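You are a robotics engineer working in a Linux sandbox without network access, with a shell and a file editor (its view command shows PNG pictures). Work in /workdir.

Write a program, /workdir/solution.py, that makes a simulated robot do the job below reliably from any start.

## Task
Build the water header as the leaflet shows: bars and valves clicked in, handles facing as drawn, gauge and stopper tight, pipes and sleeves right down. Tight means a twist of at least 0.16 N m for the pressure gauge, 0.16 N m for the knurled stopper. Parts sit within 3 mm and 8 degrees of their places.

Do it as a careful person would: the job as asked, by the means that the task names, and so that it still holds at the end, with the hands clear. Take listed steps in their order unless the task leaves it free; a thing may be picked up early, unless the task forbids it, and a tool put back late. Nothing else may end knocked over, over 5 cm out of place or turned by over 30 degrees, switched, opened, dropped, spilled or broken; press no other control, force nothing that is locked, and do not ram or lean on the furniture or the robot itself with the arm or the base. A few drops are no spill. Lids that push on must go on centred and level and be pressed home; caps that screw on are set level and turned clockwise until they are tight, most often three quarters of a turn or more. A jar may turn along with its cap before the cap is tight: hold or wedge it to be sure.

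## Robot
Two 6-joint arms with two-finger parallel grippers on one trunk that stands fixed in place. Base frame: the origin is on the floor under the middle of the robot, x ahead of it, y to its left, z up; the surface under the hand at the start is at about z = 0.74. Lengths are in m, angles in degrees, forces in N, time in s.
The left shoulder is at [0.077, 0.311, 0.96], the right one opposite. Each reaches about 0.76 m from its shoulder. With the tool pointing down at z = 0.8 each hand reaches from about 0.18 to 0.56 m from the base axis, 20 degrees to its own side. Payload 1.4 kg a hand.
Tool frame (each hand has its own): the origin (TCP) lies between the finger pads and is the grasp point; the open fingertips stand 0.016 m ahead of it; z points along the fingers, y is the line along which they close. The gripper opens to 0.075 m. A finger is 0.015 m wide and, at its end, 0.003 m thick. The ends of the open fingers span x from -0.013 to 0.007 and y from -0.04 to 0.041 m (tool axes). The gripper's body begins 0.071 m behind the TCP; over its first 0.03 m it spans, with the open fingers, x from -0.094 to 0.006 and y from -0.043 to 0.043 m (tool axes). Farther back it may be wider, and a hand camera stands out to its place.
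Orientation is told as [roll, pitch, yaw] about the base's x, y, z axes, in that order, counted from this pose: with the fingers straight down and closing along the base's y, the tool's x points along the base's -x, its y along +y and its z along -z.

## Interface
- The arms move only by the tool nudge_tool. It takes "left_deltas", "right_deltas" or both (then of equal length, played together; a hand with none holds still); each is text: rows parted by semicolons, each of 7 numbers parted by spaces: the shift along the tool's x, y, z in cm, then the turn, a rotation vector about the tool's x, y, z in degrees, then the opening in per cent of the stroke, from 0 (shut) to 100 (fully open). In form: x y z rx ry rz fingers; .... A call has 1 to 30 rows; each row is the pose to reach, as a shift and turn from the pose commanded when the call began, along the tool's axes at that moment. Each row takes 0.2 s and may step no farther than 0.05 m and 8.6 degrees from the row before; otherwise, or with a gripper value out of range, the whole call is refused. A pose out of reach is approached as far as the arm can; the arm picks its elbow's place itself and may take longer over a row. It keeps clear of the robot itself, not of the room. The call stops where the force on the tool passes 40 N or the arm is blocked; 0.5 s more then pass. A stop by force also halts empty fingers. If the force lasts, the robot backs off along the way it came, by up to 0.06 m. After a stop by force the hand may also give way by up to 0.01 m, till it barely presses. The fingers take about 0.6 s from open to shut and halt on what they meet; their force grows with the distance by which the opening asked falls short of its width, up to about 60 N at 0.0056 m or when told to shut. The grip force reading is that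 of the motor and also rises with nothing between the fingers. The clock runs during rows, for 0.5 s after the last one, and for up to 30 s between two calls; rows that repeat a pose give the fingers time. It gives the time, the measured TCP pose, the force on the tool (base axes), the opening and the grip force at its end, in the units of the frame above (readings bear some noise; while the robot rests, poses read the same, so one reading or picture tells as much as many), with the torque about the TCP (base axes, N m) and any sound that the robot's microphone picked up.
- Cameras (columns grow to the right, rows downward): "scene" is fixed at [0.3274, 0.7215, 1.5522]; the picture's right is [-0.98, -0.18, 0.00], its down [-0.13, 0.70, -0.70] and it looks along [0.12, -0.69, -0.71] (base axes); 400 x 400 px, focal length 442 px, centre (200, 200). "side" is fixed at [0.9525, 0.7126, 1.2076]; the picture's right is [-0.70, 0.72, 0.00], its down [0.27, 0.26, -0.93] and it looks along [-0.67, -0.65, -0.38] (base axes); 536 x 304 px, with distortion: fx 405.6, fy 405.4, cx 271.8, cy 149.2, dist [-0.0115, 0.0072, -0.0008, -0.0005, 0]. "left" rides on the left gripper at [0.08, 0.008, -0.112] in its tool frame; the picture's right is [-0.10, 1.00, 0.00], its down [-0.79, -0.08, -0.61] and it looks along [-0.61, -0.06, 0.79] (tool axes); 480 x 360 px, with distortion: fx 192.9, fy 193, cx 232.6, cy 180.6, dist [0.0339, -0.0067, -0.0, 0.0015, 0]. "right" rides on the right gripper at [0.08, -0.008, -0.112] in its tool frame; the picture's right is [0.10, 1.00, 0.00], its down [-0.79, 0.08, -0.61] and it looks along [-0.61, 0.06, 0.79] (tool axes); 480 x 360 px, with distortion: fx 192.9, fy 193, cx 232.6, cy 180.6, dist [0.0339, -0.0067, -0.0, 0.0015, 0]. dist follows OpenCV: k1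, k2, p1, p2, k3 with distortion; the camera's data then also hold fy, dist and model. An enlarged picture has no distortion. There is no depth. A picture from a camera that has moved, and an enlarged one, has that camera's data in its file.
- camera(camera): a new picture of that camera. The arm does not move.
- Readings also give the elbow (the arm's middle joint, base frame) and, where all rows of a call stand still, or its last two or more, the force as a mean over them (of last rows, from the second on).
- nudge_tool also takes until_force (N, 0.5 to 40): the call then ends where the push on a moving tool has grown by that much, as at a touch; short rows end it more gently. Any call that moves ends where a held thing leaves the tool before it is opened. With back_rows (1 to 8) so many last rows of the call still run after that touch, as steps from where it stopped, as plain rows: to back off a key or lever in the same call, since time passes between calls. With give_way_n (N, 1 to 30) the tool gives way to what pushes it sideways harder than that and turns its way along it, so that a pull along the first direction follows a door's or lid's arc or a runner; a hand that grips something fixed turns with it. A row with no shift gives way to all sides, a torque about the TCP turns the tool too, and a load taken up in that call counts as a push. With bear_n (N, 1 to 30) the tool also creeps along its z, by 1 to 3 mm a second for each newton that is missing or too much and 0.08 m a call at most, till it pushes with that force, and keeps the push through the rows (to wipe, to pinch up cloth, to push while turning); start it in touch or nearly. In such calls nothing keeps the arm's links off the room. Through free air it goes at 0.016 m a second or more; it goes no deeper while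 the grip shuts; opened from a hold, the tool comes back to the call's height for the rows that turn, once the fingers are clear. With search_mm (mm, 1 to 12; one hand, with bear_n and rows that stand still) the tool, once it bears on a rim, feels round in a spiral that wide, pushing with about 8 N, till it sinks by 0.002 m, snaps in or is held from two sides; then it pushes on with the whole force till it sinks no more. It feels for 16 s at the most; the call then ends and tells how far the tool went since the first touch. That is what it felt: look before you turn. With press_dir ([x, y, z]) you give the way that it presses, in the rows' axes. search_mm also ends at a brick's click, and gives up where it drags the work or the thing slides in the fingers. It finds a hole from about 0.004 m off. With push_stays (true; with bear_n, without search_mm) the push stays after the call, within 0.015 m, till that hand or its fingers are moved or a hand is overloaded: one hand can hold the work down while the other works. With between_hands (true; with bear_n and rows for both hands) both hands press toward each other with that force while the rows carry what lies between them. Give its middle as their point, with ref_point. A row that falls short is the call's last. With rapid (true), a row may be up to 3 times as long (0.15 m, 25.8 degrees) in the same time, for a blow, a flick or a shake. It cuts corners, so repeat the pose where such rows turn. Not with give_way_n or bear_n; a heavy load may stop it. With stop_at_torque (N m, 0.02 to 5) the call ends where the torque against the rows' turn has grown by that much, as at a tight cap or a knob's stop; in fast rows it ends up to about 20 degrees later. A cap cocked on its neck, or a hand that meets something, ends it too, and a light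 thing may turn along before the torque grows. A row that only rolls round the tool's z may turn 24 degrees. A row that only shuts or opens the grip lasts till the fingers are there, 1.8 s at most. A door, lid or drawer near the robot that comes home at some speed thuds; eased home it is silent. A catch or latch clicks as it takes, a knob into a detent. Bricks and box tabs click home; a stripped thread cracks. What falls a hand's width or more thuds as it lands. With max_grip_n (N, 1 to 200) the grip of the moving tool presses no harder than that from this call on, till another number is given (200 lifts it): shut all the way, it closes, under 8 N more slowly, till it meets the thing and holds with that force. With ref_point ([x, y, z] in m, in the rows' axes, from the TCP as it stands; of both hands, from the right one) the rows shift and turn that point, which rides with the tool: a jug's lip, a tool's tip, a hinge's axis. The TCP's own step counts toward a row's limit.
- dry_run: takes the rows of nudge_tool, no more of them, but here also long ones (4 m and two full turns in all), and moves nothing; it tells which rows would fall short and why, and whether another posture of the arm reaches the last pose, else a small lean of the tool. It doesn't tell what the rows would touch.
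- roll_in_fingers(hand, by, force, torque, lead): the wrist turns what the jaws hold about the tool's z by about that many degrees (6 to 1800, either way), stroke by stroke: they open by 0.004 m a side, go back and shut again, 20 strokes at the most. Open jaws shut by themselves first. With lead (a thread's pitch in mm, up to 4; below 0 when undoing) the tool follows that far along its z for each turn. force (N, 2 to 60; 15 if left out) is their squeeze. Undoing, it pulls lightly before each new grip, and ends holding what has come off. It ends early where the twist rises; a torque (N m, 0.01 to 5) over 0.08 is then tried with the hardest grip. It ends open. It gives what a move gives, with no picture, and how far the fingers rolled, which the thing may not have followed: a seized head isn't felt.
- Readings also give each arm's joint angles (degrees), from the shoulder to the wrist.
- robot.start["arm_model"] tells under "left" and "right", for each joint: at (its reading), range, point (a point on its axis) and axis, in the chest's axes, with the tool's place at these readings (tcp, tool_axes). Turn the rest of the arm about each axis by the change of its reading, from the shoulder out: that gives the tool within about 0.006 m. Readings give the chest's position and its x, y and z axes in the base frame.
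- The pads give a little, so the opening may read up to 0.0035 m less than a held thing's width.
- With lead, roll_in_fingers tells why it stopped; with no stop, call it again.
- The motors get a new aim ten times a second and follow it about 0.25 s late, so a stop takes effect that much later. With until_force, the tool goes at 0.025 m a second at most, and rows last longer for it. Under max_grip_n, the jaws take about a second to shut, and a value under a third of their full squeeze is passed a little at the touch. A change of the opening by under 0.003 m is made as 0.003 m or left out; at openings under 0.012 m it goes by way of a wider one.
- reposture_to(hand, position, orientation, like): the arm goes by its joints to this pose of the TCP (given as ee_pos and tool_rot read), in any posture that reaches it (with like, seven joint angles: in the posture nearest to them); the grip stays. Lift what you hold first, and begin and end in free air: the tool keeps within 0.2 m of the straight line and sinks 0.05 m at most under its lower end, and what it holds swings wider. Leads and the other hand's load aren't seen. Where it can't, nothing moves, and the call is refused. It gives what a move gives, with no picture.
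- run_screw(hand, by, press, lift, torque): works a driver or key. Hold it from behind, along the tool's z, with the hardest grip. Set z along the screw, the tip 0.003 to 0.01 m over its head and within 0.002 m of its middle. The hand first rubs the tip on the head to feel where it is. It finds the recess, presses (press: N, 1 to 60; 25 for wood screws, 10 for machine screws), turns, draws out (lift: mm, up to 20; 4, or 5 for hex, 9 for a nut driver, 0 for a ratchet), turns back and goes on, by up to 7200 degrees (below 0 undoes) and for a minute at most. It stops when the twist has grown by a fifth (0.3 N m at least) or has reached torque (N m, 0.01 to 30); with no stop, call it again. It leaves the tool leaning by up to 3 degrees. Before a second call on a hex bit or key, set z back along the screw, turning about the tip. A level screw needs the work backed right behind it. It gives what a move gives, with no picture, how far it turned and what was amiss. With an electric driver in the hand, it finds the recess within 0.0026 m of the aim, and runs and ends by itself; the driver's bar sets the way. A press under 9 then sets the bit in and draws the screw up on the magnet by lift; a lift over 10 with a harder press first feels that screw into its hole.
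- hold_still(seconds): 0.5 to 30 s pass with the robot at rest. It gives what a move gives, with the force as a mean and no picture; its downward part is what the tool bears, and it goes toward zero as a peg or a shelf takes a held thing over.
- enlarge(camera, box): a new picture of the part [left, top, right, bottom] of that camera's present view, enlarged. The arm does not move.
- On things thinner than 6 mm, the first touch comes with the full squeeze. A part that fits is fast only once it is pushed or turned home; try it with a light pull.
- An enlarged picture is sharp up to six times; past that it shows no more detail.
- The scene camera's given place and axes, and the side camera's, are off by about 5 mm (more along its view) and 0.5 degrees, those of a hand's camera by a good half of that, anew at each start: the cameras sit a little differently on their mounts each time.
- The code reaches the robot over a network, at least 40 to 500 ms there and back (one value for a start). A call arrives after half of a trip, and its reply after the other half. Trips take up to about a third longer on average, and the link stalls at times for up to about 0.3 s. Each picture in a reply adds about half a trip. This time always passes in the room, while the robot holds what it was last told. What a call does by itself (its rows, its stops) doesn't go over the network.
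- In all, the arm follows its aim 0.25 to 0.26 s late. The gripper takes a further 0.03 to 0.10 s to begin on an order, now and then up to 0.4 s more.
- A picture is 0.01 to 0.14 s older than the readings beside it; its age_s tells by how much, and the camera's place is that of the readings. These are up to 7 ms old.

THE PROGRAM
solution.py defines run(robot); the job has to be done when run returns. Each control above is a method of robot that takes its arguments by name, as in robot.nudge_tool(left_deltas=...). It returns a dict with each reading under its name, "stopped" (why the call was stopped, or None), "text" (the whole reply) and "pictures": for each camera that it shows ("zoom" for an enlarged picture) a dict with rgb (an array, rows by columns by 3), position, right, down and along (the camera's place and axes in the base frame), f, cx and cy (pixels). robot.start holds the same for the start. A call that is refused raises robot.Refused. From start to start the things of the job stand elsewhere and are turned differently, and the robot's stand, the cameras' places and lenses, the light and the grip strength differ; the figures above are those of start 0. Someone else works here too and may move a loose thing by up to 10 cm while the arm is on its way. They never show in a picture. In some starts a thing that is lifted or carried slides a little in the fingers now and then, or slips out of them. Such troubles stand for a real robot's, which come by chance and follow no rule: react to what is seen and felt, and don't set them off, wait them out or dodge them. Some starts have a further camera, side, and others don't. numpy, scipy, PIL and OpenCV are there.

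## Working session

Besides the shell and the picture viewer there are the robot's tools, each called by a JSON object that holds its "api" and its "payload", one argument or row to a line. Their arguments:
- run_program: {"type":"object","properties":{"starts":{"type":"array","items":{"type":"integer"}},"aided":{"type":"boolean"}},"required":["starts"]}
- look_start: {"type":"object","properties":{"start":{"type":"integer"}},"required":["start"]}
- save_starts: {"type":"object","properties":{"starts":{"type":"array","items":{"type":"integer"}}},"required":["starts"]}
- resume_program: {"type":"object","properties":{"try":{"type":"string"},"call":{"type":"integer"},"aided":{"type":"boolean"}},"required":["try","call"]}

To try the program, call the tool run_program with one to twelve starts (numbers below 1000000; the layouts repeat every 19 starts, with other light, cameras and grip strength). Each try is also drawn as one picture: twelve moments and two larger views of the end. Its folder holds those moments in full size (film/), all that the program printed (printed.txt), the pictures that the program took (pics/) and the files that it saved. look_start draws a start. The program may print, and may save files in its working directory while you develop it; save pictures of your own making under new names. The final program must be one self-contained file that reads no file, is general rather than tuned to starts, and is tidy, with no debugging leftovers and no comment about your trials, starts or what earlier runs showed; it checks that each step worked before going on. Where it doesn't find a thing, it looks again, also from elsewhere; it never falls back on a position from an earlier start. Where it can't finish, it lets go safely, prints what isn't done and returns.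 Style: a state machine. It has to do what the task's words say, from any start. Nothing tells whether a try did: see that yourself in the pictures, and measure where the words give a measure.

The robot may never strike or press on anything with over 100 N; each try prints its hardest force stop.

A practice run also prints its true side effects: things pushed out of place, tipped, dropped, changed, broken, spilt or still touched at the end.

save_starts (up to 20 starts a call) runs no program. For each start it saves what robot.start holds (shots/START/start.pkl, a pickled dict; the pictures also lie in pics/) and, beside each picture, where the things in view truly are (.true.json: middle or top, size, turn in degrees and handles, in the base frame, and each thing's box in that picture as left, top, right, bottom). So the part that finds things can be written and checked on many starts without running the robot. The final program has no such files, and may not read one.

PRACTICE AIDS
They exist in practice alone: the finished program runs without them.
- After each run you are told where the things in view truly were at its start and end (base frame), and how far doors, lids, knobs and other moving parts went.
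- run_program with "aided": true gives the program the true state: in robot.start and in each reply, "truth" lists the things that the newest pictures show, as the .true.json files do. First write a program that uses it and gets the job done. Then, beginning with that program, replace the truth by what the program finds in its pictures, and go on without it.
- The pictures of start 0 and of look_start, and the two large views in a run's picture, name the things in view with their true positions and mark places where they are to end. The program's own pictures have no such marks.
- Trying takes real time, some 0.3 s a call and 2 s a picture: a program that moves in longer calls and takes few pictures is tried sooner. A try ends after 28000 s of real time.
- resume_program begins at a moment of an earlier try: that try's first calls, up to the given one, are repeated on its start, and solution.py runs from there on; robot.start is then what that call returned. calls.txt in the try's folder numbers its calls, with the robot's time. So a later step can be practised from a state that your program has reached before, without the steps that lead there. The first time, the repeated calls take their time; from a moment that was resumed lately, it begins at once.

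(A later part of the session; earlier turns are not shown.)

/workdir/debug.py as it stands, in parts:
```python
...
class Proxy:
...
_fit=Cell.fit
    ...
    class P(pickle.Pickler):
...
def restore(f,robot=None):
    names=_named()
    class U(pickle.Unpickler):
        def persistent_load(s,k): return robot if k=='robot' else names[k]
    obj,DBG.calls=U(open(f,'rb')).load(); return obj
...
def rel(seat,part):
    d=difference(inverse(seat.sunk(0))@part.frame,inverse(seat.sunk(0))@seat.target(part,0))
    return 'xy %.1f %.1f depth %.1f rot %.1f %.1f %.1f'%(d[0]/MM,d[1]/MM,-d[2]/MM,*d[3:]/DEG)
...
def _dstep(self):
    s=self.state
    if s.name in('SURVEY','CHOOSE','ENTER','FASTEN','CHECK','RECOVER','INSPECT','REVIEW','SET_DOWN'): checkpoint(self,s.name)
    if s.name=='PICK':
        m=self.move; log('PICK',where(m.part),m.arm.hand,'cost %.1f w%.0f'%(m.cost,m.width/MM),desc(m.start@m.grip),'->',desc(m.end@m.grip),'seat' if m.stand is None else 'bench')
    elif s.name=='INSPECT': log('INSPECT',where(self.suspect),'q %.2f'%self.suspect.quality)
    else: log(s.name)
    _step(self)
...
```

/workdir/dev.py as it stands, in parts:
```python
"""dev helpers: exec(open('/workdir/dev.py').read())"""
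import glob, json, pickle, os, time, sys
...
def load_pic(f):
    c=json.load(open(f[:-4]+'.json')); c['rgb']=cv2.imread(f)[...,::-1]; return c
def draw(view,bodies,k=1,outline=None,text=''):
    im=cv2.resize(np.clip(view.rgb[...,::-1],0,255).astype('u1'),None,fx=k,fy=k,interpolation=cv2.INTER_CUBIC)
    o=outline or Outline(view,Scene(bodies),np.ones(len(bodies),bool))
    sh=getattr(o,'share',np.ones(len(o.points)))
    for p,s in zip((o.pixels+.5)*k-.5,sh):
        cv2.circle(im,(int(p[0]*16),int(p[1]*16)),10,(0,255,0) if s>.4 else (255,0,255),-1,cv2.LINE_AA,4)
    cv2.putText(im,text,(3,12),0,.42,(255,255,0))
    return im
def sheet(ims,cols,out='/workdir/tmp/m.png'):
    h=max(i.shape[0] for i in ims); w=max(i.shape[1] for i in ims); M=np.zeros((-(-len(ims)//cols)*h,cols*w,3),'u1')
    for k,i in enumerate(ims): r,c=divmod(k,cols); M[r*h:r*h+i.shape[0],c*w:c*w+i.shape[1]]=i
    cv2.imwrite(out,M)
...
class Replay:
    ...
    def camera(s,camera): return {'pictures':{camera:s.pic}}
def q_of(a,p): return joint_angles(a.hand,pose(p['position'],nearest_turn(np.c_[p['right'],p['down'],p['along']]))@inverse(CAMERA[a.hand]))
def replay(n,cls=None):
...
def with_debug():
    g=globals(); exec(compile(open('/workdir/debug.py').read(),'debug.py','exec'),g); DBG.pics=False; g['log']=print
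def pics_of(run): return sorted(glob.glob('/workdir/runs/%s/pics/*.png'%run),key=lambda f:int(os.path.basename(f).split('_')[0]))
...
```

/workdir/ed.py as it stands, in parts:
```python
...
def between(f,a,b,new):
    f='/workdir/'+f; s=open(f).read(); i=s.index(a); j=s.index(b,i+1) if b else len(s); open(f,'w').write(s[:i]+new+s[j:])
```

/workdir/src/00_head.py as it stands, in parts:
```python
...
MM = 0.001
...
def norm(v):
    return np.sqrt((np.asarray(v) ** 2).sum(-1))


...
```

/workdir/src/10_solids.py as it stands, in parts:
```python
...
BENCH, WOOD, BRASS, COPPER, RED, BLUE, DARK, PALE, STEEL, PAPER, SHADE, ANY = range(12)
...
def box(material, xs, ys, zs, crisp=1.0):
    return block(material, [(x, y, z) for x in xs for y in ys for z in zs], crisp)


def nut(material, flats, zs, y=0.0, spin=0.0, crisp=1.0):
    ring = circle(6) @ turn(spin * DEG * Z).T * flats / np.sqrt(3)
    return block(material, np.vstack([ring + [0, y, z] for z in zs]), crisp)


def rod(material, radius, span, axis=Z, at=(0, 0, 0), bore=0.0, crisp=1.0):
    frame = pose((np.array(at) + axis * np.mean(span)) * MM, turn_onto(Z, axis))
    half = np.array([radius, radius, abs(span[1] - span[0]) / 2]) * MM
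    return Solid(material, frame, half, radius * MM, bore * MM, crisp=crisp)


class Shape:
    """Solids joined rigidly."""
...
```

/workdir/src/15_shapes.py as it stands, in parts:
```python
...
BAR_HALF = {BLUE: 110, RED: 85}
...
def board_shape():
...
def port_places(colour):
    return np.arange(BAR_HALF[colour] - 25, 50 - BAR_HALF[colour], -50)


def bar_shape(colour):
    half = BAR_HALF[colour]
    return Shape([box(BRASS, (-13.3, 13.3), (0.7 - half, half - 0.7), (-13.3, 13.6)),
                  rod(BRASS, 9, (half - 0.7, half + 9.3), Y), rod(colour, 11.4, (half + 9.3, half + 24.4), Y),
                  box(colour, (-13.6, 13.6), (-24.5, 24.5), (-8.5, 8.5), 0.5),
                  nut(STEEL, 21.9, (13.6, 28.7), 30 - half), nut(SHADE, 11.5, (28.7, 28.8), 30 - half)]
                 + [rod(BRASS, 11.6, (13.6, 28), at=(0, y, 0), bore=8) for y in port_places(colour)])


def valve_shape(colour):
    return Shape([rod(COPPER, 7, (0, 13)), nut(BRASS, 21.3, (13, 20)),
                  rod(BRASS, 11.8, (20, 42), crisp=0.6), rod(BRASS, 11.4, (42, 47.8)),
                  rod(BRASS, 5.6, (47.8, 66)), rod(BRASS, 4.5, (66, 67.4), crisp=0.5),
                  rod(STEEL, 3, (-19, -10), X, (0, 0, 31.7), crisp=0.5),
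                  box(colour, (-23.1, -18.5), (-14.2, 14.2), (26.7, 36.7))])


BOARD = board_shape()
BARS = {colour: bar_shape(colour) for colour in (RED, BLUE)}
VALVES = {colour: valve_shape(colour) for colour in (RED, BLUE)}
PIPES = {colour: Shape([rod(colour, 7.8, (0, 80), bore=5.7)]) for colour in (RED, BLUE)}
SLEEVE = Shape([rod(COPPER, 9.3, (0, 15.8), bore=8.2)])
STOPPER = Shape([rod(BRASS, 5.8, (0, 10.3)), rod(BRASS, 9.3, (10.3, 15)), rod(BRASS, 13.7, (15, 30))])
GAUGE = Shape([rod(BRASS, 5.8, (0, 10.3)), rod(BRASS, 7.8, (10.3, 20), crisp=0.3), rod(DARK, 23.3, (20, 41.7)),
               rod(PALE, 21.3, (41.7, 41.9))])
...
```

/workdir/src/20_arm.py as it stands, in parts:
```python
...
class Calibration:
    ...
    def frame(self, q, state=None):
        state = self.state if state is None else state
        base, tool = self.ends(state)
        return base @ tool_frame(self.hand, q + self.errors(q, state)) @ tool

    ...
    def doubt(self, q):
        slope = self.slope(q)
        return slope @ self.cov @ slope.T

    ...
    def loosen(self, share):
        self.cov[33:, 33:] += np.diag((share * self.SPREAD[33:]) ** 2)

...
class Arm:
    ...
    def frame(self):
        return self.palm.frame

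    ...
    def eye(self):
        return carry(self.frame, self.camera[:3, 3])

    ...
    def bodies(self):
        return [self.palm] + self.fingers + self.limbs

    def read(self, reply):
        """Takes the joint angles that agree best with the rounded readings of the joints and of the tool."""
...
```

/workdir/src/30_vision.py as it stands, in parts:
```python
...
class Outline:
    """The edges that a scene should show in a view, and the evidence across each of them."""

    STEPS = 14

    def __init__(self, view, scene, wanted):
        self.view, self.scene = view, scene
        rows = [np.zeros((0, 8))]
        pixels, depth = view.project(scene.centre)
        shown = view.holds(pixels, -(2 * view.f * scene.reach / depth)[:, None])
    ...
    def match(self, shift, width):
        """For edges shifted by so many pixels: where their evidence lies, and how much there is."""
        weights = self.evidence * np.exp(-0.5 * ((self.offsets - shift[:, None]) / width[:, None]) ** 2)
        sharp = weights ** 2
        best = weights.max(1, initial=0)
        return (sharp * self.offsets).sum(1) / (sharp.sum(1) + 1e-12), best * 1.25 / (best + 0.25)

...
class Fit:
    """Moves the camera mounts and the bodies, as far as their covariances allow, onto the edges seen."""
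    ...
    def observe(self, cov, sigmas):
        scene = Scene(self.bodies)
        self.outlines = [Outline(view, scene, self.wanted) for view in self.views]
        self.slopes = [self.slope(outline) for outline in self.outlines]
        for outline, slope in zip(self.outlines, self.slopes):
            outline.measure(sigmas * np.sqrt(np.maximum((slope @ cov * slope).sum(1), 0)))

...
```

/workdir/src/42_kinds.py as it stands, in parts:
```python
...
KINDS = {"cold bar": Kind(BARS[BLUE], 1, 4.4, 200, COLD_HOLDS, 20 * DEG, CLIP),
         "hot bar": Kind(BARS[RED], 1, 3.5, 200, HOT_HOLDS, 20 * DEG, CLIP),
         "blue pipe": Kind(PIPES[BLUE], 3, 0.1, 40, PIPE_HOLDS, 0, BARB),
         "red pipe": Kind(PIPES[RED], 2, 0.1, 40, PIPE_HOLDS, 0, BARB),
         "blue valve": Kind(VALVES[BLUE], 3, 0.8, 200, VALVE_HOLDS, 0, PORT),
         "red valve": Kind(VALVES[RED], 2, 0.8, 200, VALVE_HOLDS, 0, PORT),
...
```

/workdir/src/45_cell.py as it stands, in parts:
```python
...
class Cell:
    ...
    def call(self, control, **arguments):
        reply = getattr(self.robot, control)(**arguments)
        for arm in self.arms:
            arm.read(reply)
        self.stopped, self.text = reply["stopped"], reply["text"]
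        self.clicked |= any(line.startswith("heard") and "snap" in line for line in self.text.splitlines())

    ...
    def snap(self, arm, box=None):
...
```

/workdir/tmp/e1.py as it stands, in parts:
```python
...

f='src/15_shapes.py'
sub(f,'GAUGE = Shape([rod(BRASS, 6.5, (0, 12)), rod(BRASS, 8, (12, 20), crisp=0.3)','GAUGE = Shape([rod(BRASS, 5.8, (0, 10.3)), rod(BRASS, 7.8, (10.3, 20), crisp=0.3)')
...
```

```bash
cd /workdir; cat T; cat > exp/measure2.py <<'E'
"""dimension bundle adjustment from checkpoints: ./T exp/measure2.py run... ; collects tmp/dims.pkl"""
exec(open('/workdir/dev.py').read()); with_debug()
names={id(s):n for n,s in dict(board=BOARD,hot=BARS[RED],cold=BARS[BLUE],valve=VALVES[BLUE],rvalve=VALVES[RED],pipe=PIPES[BLUE],rpipe=PIPES[RED],sleeve=SLEEVE,stopper=STOPPER,gauge=GAUGE).items()}
def rebind(job):
    pass
keys={}; cases=[]
for run in sys.argv[1:]:
  for ck in sorted(glob.glob('/workdir/runs/%s/ck/*.pkl'%run)):
    n=int(os.path.basename(ck)[:4]); st=ck.split('_')[-1][:-4]
    if st not in('FASTEN','CHOOSE','ENTER','SET_DOWN'): continue
    fs=[f for k in(n-1,n) for f in glob.glob('/workdir/runs/%s/pics/%03d_zoom.png'%(run,k))]
    if not fs or int(os.path.basename(fs[-1]).split('_')[0])!=n: continue
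    job=restore(ck); views=[]
    for f in fs:
        p=load_pic(f); p['rgb']=np.ascontiguousarray(p['rgb'])
        a=min(job.arms,key=lambda a:norm(a.eye-p['position']))
        job.robot=Replay({}); job.robot.pic=p; lens=a.lens; views.append(job.snap(a)); a.lens=lens
    for b in job.things:
        if id(b.shape) in names: b.loosen(.7,.7,.7,.7)
    for a in job.arms: a.model.loosen(1); a.palm.cov=a.model.doubt(a.q)
    for v in views: v.frame=v.arm.frame@v.arm.camera
    B=job.things+[b for a in job.arms for b in a.bodies]
    f=Fit(views,B,[b for b in job.things if id(b.shape) in names]).run(0,1); f.observe(f.cov,0)
    parts=[]
    for o,S in zip(f.outlines,f.slopes):
        G=[]
        for k in range(len(o.points)):
            i=o.solid[k]; sc=o.scene; s=sc.solids[i]; F=sc.frame[i]; b=sc.bodies[sc.owner[i]]; p=(o.points[k]-F[:3,3])@F[:3,:3]
            nm=names[id(b.shape)]; nm={'rvalve':'valve','rpipe':'pipe'}.get(nm,nm); j=b.shape.solids.index(s); faces=[]
            if nm in('hot','cold') and j>=6: faces+=[(('%s'%nm,j,'cy'),Y)]; nm,j='bar',6
            elif nm in('hot','cold') and j in(1,2,3,4,5,0):
                if j in(4,5): faces+=[((nm,4,'cy'),Y)]
                own=nm; nm='bar'
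            if s.radius:
                r=norm(p[:2]); rad=np.r_[p[:2]/r,0]
                faces.append(((nm,j,'r' if abs(r-s.radius)<1e-5 else 'bore'),rad))
                if abs(abs(p[2])-s.half[2])<1e-6: faces.append(((nm,j,'top' if p[2]>0 else 'bot'),Z))
            else:
                for m,pl in enumerate(s.planes):
                    if abs(pl[:3]@p+pl[3])<1e-6:
                        a=abs(pl[:3]).argmax()
                        if abs(pl[a])>.999 and (a==2 or s.planes[7,3]<-8): faces.append(((nm,j,'xyz'[a]+('+' if pl[a]>0 else '-')),np.eye(3)[a]))
                        else: faces.append(((nm,j,'flat'),pl[:3]))
            G.append([(keys.setdefault(fn,len(keys)),o.pull[k]@F[:3,:3]@d) for fn,d in faces])
        oo=Outline.__new__(Outline); oo.__dict__.update({k:getattr(o,k) for k in('evidence','offsets','step','scale','length')})
        parts.append((oo,S,G))
    cases.append((run,f.prior,f.moved,parts))
  print(run,len(cases),flush=True)
def solve(cases):
    K=len(keys); x=np.zeros(K); tw=[0*c[2] for c in cases]; dense=[]
    for c in cases:
        ds=[]
        for o,S,G in c[3]:
            A=np.zeros((len(G),K))
            for r,g in enumerate(G):
                for k,v in g: A[r,k]+=v
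            ds.append(A)
        dense.append(ds)
    for width in(4,4,3,3,2.5,2,2,1.5,1.5,1.2,1.2):
        H=np.eye(K)/(1.0*MM)**2; g=np.zeros(K); back=[]
        for c,ds,t in zip(cases,dense,tw):
            M=c[1].copy(); v=-c[1]@c[2]; C=np.zeros((len(t),K))
            for (o,S,G),A in zip(c[3],ds):
                off,sh=o.match(S@t+A@x,width*o.step+.05*MM*o.scale)
                w=sh*o.length/(8*MM)/((0.4*o.step)**2+.3**2+(.2*MM*o.scale)**2)*(o.scale>2500)
                M+=S.T*w@S; v+=S.T@(w*off); C+=S.T*w@A; H+=A.T*w@A; g+=A.T@(w*off)
            Mi=np.linalg.inv(M); H-=C.T@Mi@C; g-=C.T@Mi@v; back.append((Mi,v,C))
        x=np.linalg.solve(H,g); tw=[Mi@(v-C@x) for Mi,v,C in back]
    return x,np.sqrt(np.diag(np.linalg.inv(H)))
x,sd=solve(cases); each=[solve([c for c in cases if c[0]==r])[0] for r in sys.argv[1:]]
out={}
for (n,j,fn),c in sorted(keys.items()):
    if sd[c]<.6*MM: out.setdefault((n,j),[]).append('%s %+.2f'%(fn,x[c]/MM)+('[%s]'%' '.join('%.1f'%(e[c]/MM) for e in each) if fn in('r','bore','flat') else ''))
for k,v in out.items(): print(*k,' '.join(v))
E
time ./T exp/measure2.py 043_start40 043_start41 043_start43 043_start93
```

```text
#!/bin/bash
# T script args... : runs the script on two cores, splitting the args
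export OMP_NUM_THREADS=1 OPENBLAS_NUM_THREADS=1 OPENCV_FOR_THREADS_NUM=1
s=$1; shift; A=(); B=(); i=0
for x in ${@:-$(seq 0 18)}; do if ((i%2)); then B+=($x); else A+=($x); fi; i=$((i+1)); done
(python $s ${A[@]} 2>&1 > /workdir/tmp/o1.txt) & (python $s ${B[@]} 2>&1 > /workdir/tmp/o2.txt); wait
cat /workdir/tmp/o1.txt /workdir/tmp/o2.txt | sort -s -n -k1,1
bar 0 x+ +0.48 x- +0.30 y+ -0.38 z+ +0.52 z- -0.57
bar 1 bot +0.49 r +0.10[-0.3 0.1] top -0.04
bar 2 bot -0.43 r -0.05[-0.3 -0.0] top +1.20
bar 3 x- +0.17 y+ +0.38 z+ -0.22 z- +0.03
bar 4 flat +0.41[0.1 0.5] z+ +0.42 z- +0.05
bar 5 flat -0.83[0.0 -0.8] z+ +0.90 z- +1.06
bar 6 bore -0.42[0.1 -0.4] bot +0.21 r +0.11[0.2 0.1] top -0.52
board 0 z+ +0.26
board 6 x+ +0.66 x- -0.51
board 10 x+ +0.26 x- +0.18 z+ -0.30
board 12 z+ -0.81
board 13 x- +0.07 y+ +0.42 y- -0.03
board 14 x+ -0.05 x- +0.62 y+ +0.02 y- +0.13 z+ -0.12
board 15 y+ -1.28
board 18 x- +0.21 y+ +0.29 z+ +0.17
cold 4 cy +0.69
cold 6 cy +0.08
cold 7 cy +0.39
cold 8 cy +0.91
gauge 2 r -0.63[-0.4 -0.1]
gauge 3 bot +0.05 r +0.52[0.3 0.4] top -0.22
hot 4 cy -0.01
hot 6 cy +0.42
hot 7 cy -0.17
pipe 0 bore +0.53[0.5 0.2] bot -0.70 r +0.10[0.1 0.1] top +0.41
sleeve 0 bore +0.72[0.4 0.7] bot -0.37 r +0.18[0.2 0.1] top +0.31
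stopper 2 r -0.78[-0.8 0.0]
valve 0 r -0.02[-0.1 0.0]
valve 1 flat -0.17[0.1 -0.2] z- -0.02
valve 2 r -0.03[-0.1 -0.1]
valve 3 r +0.27[0.7 0.1] top +0.06
valve 4 bot -0.49 r -0.23[0.6 -0.3] top +0.50
valve 5 r +0.14[-0.2 0.4] top -0.31
valve 6 r +0.12[-0.1 0.0]
valve 7 x+ +0.37 x- -0.17 y+ -0.19 y- +0.37 z+ +0.22 z- +0.99
bar 0 x+ -0.52 x- +0.48 y+ -0.80 z+ -0.63 z- +0.10
bar 1 r -0.21[0.0 -0.1] top -0.11
bar 2 bot +1.20 r -0.35[-0.1 -0.4] top -0.04
bar 3 x- +0.26 z+ -0.02 z- +0.02
bar 4 flat -0.11[-0.5 0.2] z+ -0.70 z- +0.10
bar 5 flat -0.31[-0.7 0.2] z+ +0.16 z- +0.42
bar 6 bore -0.05[-0.1 0.5] bot +0.17 r +0.23[0.2 -0.1] top +0.11
board 0 z+ -0.70
board 9 x- +0.12
board 10 x+ -0.64 x- +0.46
board 13 x- -0.37 y+ -0.48 y- +0.33
board 14 x+ -0.06 x- +0.02 y+ -0.19 y- +0.02 z+ -0.35
cold 4 cy -0.21
cold 6 cy -0.23
cold 7 cy +0.35
cold 8 cy -0.27
gauge 2 r +0.01[0.0 0.1]
gauge 3 r +0.90[0.0 1.0]
hot 6 cy -0.06
hot 7 cy +0.61
pipe 0 bore +0.38[0.0 0.3] bot +1.85 r +0.13[-0.1 0.8] top +0.08
sleeve 0 bore +0.76[0.3 0.8] bot +0.11 r -0.08[-0.3 -0.1] top -0.12
valve 0 bot +0.92 r +0.22[0.0 0.3]
valve 1 flat -0.19[-0.4 -0.2] z- +0.57
valve 2 r +0.13[0.1 0.0]
valve 3 r +0.11[0.0 0.5] top -0.16
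valve 4 bot +0.21 r +0.13[0.1 0.2] top +0.88
valve 5 r +0.10[0.1 0.1] top +0.08
valve 6 r -0.29[-0.3 0.1]
valve 7 x+ -0.30 x- -0.43 y+ -0.60 y- +0.78 z+ -0.11 z- +1.59
043_start40 16
043_start43 42
043_start41 16
043_start93 34
real	0m6.963s
user	0m11.201s
sys	0m0.399s
```

```bash
cd /workdir; ls runs/043_start41/pics | grep png | awk -F_ '$1>=225 && $1<=245' | tr '\n' ' '; sed -n 228,244p runs/043_start41/calls.txt; cat runs/043_start41/pics/233_zoom.json
```

```text
225_zoom.png 226_zoom.png 232_zoom.png 233_zoom.png 236_zoom.png 237_zoom.png 239_zoom.png 240_zoom.png 245_zoom.png 228 335.9 s nudge_tool
229 336.2 s enlarge
230 336.5 s enlarge
231 338.0 s nudge_tool
232 338.2 s enlarge
233 338.6 s enlarge
234 340.9 s nudge_tool
235 341.1 s enlarge
236 341.4 s enlarge
237 344.1 s nudge_tool
238 344.3 s enlarge
239 344.6 s enlarge
240 346.1 s nudge_tool
241 347.3 s nudge_tool
242 348.8 s nudge_tool
243 349.0 s enlarge
244 349.3 s enlarge
{"position": [0.3522, -0.1959, 0.8824], "right": [-0.6884, 0.5973, 0.4114], "down": [0.2729, -0.3123, 0.91], "along": [0.672, 0.7387, 0.0519], "f": 518.5, "cx": 226.2, "cy": 422.1, "age_s": 0.028}
```

```bash
cd /workdir; cat >> dev.py <<'E'
def pics_by_call(run):
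    calls=[int(l.split()[0]) for l in open('/workdir/runs/%s/calls.txt'%run) if l.split()[-1] in('camera','enlarge')]
    fs=[f for f in pics_of(run) if not os.path.basename(f).startswith('000_')]
    assert len(fs)==len(calls),(len(fs),len(calls))
    return dict(zip(calls,fs))
E
python - <<'E'
import re
s=open('/workdir/exp/measure2.py').read()
s=s.replace("  for ck in sorted","  P=pics_by_call(run)\n  for ck in sorted")
s=s.replace("""    fs=[f for k in(n-1,n) for f in glob.glob('/workdir/runs/%s/pics/%03d_zoom.png'%(run,k))]
    if not fs or int(os.path.basename(fs[-1]).split('_')[0])!=n: continue""","""    fs=[P[k] for k in(n-1,n) if 'zoom' in P.get(k,'')]
    if not fs or n not in P: continue""")
open('/workdir/exp/measure2.py','w').write(s)
E
time OMP_NUM_THREADS=1 python exp/measure2.py 043_start40 043_start41 043_start43 043_start93
```

```text
043_start40 58
043_start41 113
043_start43 169
043_start93 231
bar 0 x+ -0.43 x- -0.00 y+ -0.13 y- -0.03 z+ -0.23 z- +0.27
bar 1 bot +1.49 r +0.05[-0.0 0.1 0.1 0.1] top -0.03
bar 2 bot +0.84 r +0.02[-0.0 0.0 0.1 -0.1] top +0.28
bar 3 x- -0.77 y+ +0.54 y- -0.49 z+ -0.58 z- +0.52
bar 4 flat +0.09[0.1 0.1 0.1 0.1] z+ -0.77 z- +0.90
bar 5 flat +0.09[0.1 0.1 0.1 -0.0] z+ -0.67 z- -0.53
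bar 6 bore +0.07[0.1 0.1 0.0 0.1] bot +0.83 r +0.47[0.5 0.5 0.5 0.4] top -0.26
board 0 x+ -0.70 x- -0.04 y+ +0.09 y- -0.06 z+ -0.47 z- -0.22
board 1 bot +0.18 r -0.07[0.0 0.0 0.0 -0.1] top +0.51
board 2 bot -0.28 r -0.37[0.0 0.0 -0.4 -0.3] top +0.71
board 3 bot -0.37 r -0.43[-0.4 0.3 0.0 0.4] top +0.68
board 4 bot -0.20 r -0.29[0.1 0.0 -0.2 -0.3] top +0.45
board 5 x+ +0.81 x- -0.39 y+ +0.07 y- -0.43 z+ -0.33 z- +0.11
board 6 x+ -0.37 x- -0.63 y+ -0.60 y- -0.09 z+ +0.10
board 7 x+ +0.93 x- +0.81 y+ +0.23 y- -0.05 z+ -0.13
board 9 x+ +0.08 x- -0.50 y+ +0.30 y- -0.26 z+ -0.74 z- +0.23
board 10 x+ -0.37 x- -0.72 y+ -0.09 y- +0.47 z+ +0.17
board 11 x+ +0.96 x- -0.54 y+ +0.10 y- +1.00 z+ -0.53
board 12 x- +0.05 y+ -0.62 y- +0.20 z+ +0.96
board 13 x+ +0.74 x- +0.06 y+ +0.11 y- -0.59 z+ -1.00 z- +0.26
board 14 x+ +0.01 x- -0.20 y+ -0.63 y- -0.13 z+ +0.32
board 15 x+ +0.91 x- +1.00 y+ +0.42 z+ +0.14
board 16 y+ +0.44 y- +0.67 z+ -0.37
board 17 x+ +0.68 x- +0.04 y+ +0.41 y- -0.17 z+ -0.90 z- +0.10
board 18 x+ +0.32 x- -0.29 y+ +0.09 y- +0.70 z+ -0.02
board 19 x+ +0.56 y- +0.06 z+ +0.40
board 20 y+ -0.46 y- +0.12 z+ +0.83
cold 4 cy -0.09
cold 6 cy +0.22
cold 7 cy +0.09
cold 8 cy -0.03
gauge 0 bot -1.30 r +0.59[0.6 0.0 0.0 0.7]
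gauge 1 bot -0.67 r +0.70[0.5 0.0 0.0 0.6]
gauge 2 bot +0.60 r +0.18[0.1 0.0 0.0 0.2] top -0.36
gauge 3 bot -0.09 r +0.02[0.0 0.0 0.0 0.1] top -0.27
hot 4 cy -0.16
hot 6 cy +0.10
hot 7 cy +0.04
pipe 0 bore +0.19[0.2 0.2 0.1 0.2] bot +0.08 r +0.11[0.1 0.1 0.1 0.1] top -0.26
sleeve 0 bore +0.63[0.5 0.9 0.2 1.1] bot +0.23 r +0.26[0.3 0.2 0.3 0.3] top +0.01
stopper 0 bot +0.39 r +0.38[0.5 0.0 0.0 0.0]
stopper 1 bot -0.13 r +0.46[0.2 0.0 0.0 0.6]
stopper 2 bot +0.20 r +0.84[0.7 0.0 0.0 0.9] top -0.43
valve 0 bot +0.16 r +0.87[0.9 0.9 0.9 0.8] top +0.14
valve 1 flat +0.12[0.1 0.1 0.1 0.1] z- +0.31
valve 2 bot -0.93 r +0.23[0.2 0.3 0.2 0.2]
valve 3 bot +0.83 r +0.06[0.0 0.1 0.1 0.1] top -0.43
valve 4 bot -0.12 r -0.03[-0.0 -0.0 -0.1 -0.0] top -0.99
valve 5 bot +1.53 r -0.04[-0.1 -0.1 -0.0 -0.0] top +0.03
valve 6 bot +1.39 r +1.01[1.0 1.0 1.0 0.9]
valve 7 x+ -0.37 x- +0.06 y+ -0.49 y- +0.76 z+ +0.02 z- +0.36
real	0m50.431s
user	0m47.015s
sys	0m1.255s
```

```bash
cd /workdir; grep -h "clasp" runs/043_start*/log.txt | awk '{print $8, $6}' | sort | awk '{a[$1]=a[$1]" "$2} END{for(k in a) print k":"a[k]}'; python - <<'E'
from ed import *
f='src/15_shapes.py'
between(f,'def bar_shape','BOARD = board_shape()','''def bar_shape(colour):
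    half = BAR_HALF[colour]
    return Shape([box(BRASS, (-13.2, 13.2), (0.7 - half, half - 0.7), (-13.1, 13.3)),
                  rod(BRASS, 9, (half, half + 9.5), Y), rod(colour, 11.4, (half + 10, half + 24.7), Y),
                  box(colour, (-14.3, 14.3), (-25, 25), (-8, 8), 0.5),
                  nut(STEEL, 22.1, (14.3, 28), 30 - half), nut(SHADE, 11.7, (28, 28.1), 30 - half)]
                 + [rod(BRASS, 12.05, (14.3, 27.8), at=(0, y, 0), bore=8.1) for y in port_places(colour)])


def valve_shape(colour):
    return Shape([rod(COPPER, 7.85, (0, 13.1)), nut(BRASS, 21.5, (13.1, 19.5)),
                  rod(BRASS, 12, (19.5, 42.5), crisp=0.6), rod(BRASS, 11.45, (42.5, 47.3)),
                  rod(BRASS, 5.6, (47.3, 65)), rod(BRASS, 4.5, (65, 67.3), crisp=0.5),
                  rod(STEEL, 4, (-18.7, -10), X, (0, 0, 31.8), crisp=0.5),
                  box(colour, (-23, -18.8), (-13.6, 13.6), (27, 36.6))])


''')
s=open(f).read()
s=s.replace("rod(colour, 7.8, (0, 80), bore=5.7)","rod(colour, 7.9, (0, 79.7), bore=5.9)")
s=s.replace("rod(COPPER, 9.3, (0, 15.8), bore=8.2)","rod(COPPER, 9.55, (0, 15.6), bore=8.7)")
s=s.replace("Shape([rod(BRASS, 5.8, (0, 10.3)), rod(BRASS, 9.3, (10.3, 15)), rod(BRASS, 13.7, (15, 30))])","Shape([rod(BRASS, 6.3, (0, 10.3)), rod(BRASS, 9.7, (10.3, 15)), rod(BRASS, 14.5, (15, 29.6))])")
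s=s.replace("rod(BRASS, 5.8, (0, 10.3)), rod(BRASS, 7.8, (10.3, 20), crisp=0.3), rod(DARK, 23.3, (20, 41.7))","rod(BRASS, 6.3, (0, 10.3)), rod(BRASS, 8.5, (10.3, 20.5), crisp=0.3), rod(DARK, 23.5, (20.5, 41.7))")
open(f,'w').write(s)
E
cat ed.py; sed -n 20,45p src/15_shapes.py;  OMP_NUM_THREADS=1 python exp/measure2.py 043_start40 043_start41 043_start43 043_start93 | grep -v "^board"
```

```text
27.4: 28.3 28.3
46.6: 46.7 46.9
15.6: 14.7 14.7 14.7 14.7 14.7 14.8 14.8 14.8 14.8 14.8 14.9 14.9 14.9 15.0 15.0 15.0 15.0 15.0 15.0 15.0
23.2: 23.4 23.5 23.6 23.6 23.8 23.8 23.9 24.0 24.0 24.0 24.1 24.2 24.3
18.6: 18.2 18.2 18.2 18.4 18.5 18.5 18.5 18.5 18.6 18.6 18.6 18.6 18.6 18.7 18.7 18.9 18.9 18.9 18.9 19.0
14.0: 14.7
11.2: 10.3 10.6
23.6: 22.2 22.2 22.2 22.2 22.4 22.4 22.4 22.4 22.4 22.4 22.4 22.4 22.4 22.4 22.5 22.5 22.5 22.7 22.7 22.7 22.7 23.0 23.0 23.1 23.2
def sub(f,a,b,n=1):
    f='/workdir/'+f; s=open(f).read(); assert a in s,(f,a); open(f,'w').write(s.replace(a,b) if n==0 else s.replace(a,b,n))
def between(f,a,b,new):
    f='/workdir/'+f; s=open(f).read(); i=s.index(a); j=s.index(b,i+1) if b else len(s); open(f,'w').write(s[:i]+new+s[j:])


def port_places(colour):
    return np.arange(BAR_HALF[colour] - 25, 50 - BAR_HALF[colour], -50)


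def bar_shape(colour):
    half = BAR_HALF[colour]
    return Shape([box(BRASS, (-13.2, 13.2), (0.7 - half, half - 0.7), (-13.1, 13.3)),
                  rod(BRASS, 9, (half, half + 9.5), Y), rod(colour, 11.4, (half + 10, half + 24.7), Y),
                  box(colour, (-14.3, 14.3), (-25, 25), (-8, 8), 0.5),
                  nut(STEEL, 22.1, (14.3, 28), 30 - half), nut(SHADE, 11.7, (28, 28.1), 30 - half)]
                 + [rod(BRASS, 12.05, (14.3, 27.8), at=(0, y, 0), bore=8.1) for y in port_places(colour)])


def valve_shape(colour):
    return Shape([rod(COPPER, 7.85, (0, 13.1)), nut(BRASS, 21.5, (13.1, 19.5)),
                  rod(BRASS, 12, (19.5, 42.5), crisp=0.6), rod(BRASS, 11.45, (42.5, 47.3)),
                  rod(BRASS, 5.6, (47.3, 65)), rod(BRASS, 4.5, (65, 67.3), crisp=0.5),
                  rod(STEEL, 4, (-18.7, -10), X, (0, 0, 31.8), crisp=0.5),
                  box(colour, (-23, -18.8), (-13.6, 13.6), (27, 36.6))])


BOARD = board_shape()
BARS = {colour: bar_shape(colour) for colour in (RED, BLUE)}
VALVES = {colour: valve_shape(colour) for colour in (RED, BLUE)}
043_start40 58
043_start41 113
043_start43 169
043_start93 231
bar 0 x+ -0.25 x- +0.01 y+ -0.04 y- -0.12 z+ +0.04 z- -0.03
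bar 1 bot +0.66 r +0.09[0.0 0.1 0.1 0.1] top -0.31
bar 2 bot +0.76 r -0.02[-0.0 -0.0 0.0 -0.1] top +0.61
bar 3 x- -0.03 y+ +0.06 y- -0.01 z+ -0.03 z- +0.01
bar 4 flat +0.03[0.0 0.0 0.0 0.0] z+ -0.09 z- +0.24
bar 5 flat -0.01[-0.0 -0.0 -0.0 0.1] z+ +0.04 z- +0.19
bar 6 bore -0.03[0.1 -0.0 -0.1 -0.1] bot +0.11 r +0.03[0.0 0.0 0.1 -0.0] top -0.01
cold 4 cy -0.12
cold 6 cy +0.21
cold 7 cy +0.10
cold 8 cy -0.04
gauge 0 bot -1.23 r +0.15[0.2 0.0 0.0 0.3]
gauge 1 bot -0.55 r +0.17[0.1 0.0 0.0 0.2]
gauge 2 bot +0.10 r +0.02[0.0 0.0 0.0 0.1] top -0.33
gauge 3 bot -0.06 r +0.04[0.0 0.0 0.0 0.1] top -0.24
hot 4 cy -0.16
hot 6 cy +0.14
hot 7 cy +0.04
pipe 0 bore -0.01[0.0 0.0 -0.1 -0.0] bot +0.05 r +0.01[0.0 0.0 0.0 0.0] top +0.01
sleeve 0 bore +0.40[0.5 0.5 -0.1 0.6] bot +0.13 r +0.01[0.0 -0.0 0.0 0.0] top +0.23
stopper 0 bot +0.51 r +0.06[0.1 0.0 0.0 -0.1]
stopper 1 bot -0.27 r +0.12[-0.1 0.0 0.0 0.2]
stopper 2 bot +0.17 r +0.12[0.0 0.0 0.0 0.2] top -0.07
valve 0 bot +0.24 r +0.03[0.1 0.1 0.0 -0.0] top +0.06
valve 1 flat +0.05[0.0 0.1 0.0 0.0] z- +0.31
valve 2 bot -1.02 r +0.01[0.0 0.0 -0.1 0.0] top +1.26
valve 3 bot +0.60 r +0.02[-0.0 0.0 0.0 0.0] top +0.12
valve 4 bot +0.42 r -0.03[-0.0 -0.0 -0.1 -0.0] top -0.28
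valve 5 bot +2.64 r +0.02[0.0 -0.1 -0.0 0.0] top +0.16
valve 6 bot +0.85 r -0.04[-0.0 -0.0 -0.0 -0.2]
valve 7 x+ -0.05 x- -0.04 y+ +0.04 y- +0.11 z+ +0.14 z- +0.10
```

```bash
cd /workdir; cat > exp/show_ck.py <<'E'
"""show_ck run:call[:i] ... refit and draw"""
exec(open('/workdir/dev.py').read()); with_debug()
ims=[]
for a in sys.argv[1:]:
    run,n,*which=a.split(':'); n=int(n); P=pics_by_call(run)
    job=restore(sorted(glob.glob('/workdir/runs/%s/ck/%04d_*.pkl'%(run,n)))[0]); views=[]
    for f in [P[k] for k in(n-1,n) if 'zoom' in P.get(k,'')]:
        p=load_pic(f); p['rgb']=np.ascontiguousarray(p['rgb'])
        arm=min(job.arms,key=lambda a:norm(a.eye-p['position']))
        job.robot=Replay({}); job.robot.pic=p; views.append(job.snap(arm))
    for b in job.things:
        if b.name in KINDS: b.loosen(.7,.7,.7,.7)
    f=_fit(job,views,1); f=_fit(job,views,0)
    if job.seat and job.seat.part: print(a,job.seat.name,rel(job.seat,job.seat.part),job.seat.part.support)
    for i,(v,o) in enumerate(zip(views,f.outlines)):
        if not which or str(i) in which: ims.append(np.ascontiguousarray(draw(v,None,1.6,o)[::-1,::-1]))
sheet(ims,2)
E
for r in 40 93; do ./S 043_start$r | grep -E "gauge|stopper" | cut -c1-260; done; ls runs/043_start40/ck | grep -E "FASTEN|ENTER" | tr '\n' ' '
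```

```text
165 226s stopper(590 -398 760 t1) r c2.8 w27 -16/25>44/26: . . . v (-2.6 -1.2 d.3) ^ . v (.9 .4 d6.7) |F@205 0:.08 14:.09 14:.16 14:.13 14:.16 14:.11 14:.10 14:.15 14:.13 14:.16 14:.28 19:.34 25:.49 27:.53 EX T s.69/106 (-.1 .7 d9.8 r.9 -1.9 .0) T
306 457s gauge(640 -288 763 t0) r c0.7 w47 0/25>46/25: . . . v (-.3 -.6 d4.0) |F@336 0:.10 8:.08 8:.09 8:.11 8:.13 8:.31 11:.34 12:.26 16:.45 16:.42 EX T s.81/320 (.5 -.5 d10.8 r.6 -.6 -.0) T
195 249s stopper(542 -283 760 t0) r c3.9 w27 -0/45>46/45: . . . v (.1 .1 d2.8) ^ ^ . . v (1.0 .3 d7.0) |F@233 0:.10 14:.10 14:.14 14:.11 14:.12 14:.16 14:.17 14:.13 14:.11 14:.12 14:.14 14:.12 14:.10 14:.13 14:.13 14:.28 19:.28 25:.53 27:.56 EX T s.48/93 (.0 -
350 489s gauge(544 -184 767 t0) r c0.6 w47 16/20>44/20: . . ^ . v (1.3 .6 d4.3) |F@383 0:.06 8:.11 8:.11 8:.08 8:.08 8:.06 8:.12 8:.11 8:.10 8:.35 9:.16 8:.15 8:.14 8:.17 8:.20 11:.19 15:.30 20:.43 21:.43 EX T s.53/344 (1.3 .3 d10.5 r.4 -2.6 -.0) T
0074_ENTER.pkl 0090_FASTEN.pkl 0137_ENTER.pkl 0157_FASTEN.pkl 0180_ENTER.pkl 0205_FASTEN.pkl 0320_ENTER.pkl 0336_FASTEN.pkl 0421_ENTER.pkl 0440_FASTEN.pkl 0463_ENTER.pkl 0485_FASTEN.pkl 0507_ENTER.pkl 0527_FASTEN.pkl 0553_ENTER.pkl 0572_FASTEN.pkl 0651_ENTER.pkl 0671_FASTEN.pkl 0694_ENTER.pkl 0707_FASTEN.pkl 0744_ENTER.pkl 0757_FASTEN.pkl 0796_ENTER.pkl 0813_FASTEN.pkl 0850_ENTER.pkl 0870_FASTEN.pkl 0906_ENTER.pkl 0928_FASTEN.pkl 0967_ENTER.pkl 0987_FASTEN.pkl 1008_ENTER.pkl 1037_FASTEN.pkl 1058_ENTER.pkl 1082_FASTEN.pkl 1103_ENTER.pkl 1125_FASTEN.pkl 1146_ENTER.pkl 1169_FASTEN.pkl 
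```

```bash
cd /workdir; python exp/show_ck.py 043_start40:180 043_start40:320 043_start40:421 043_start40:967 && echo ok
```

```text
ok
```

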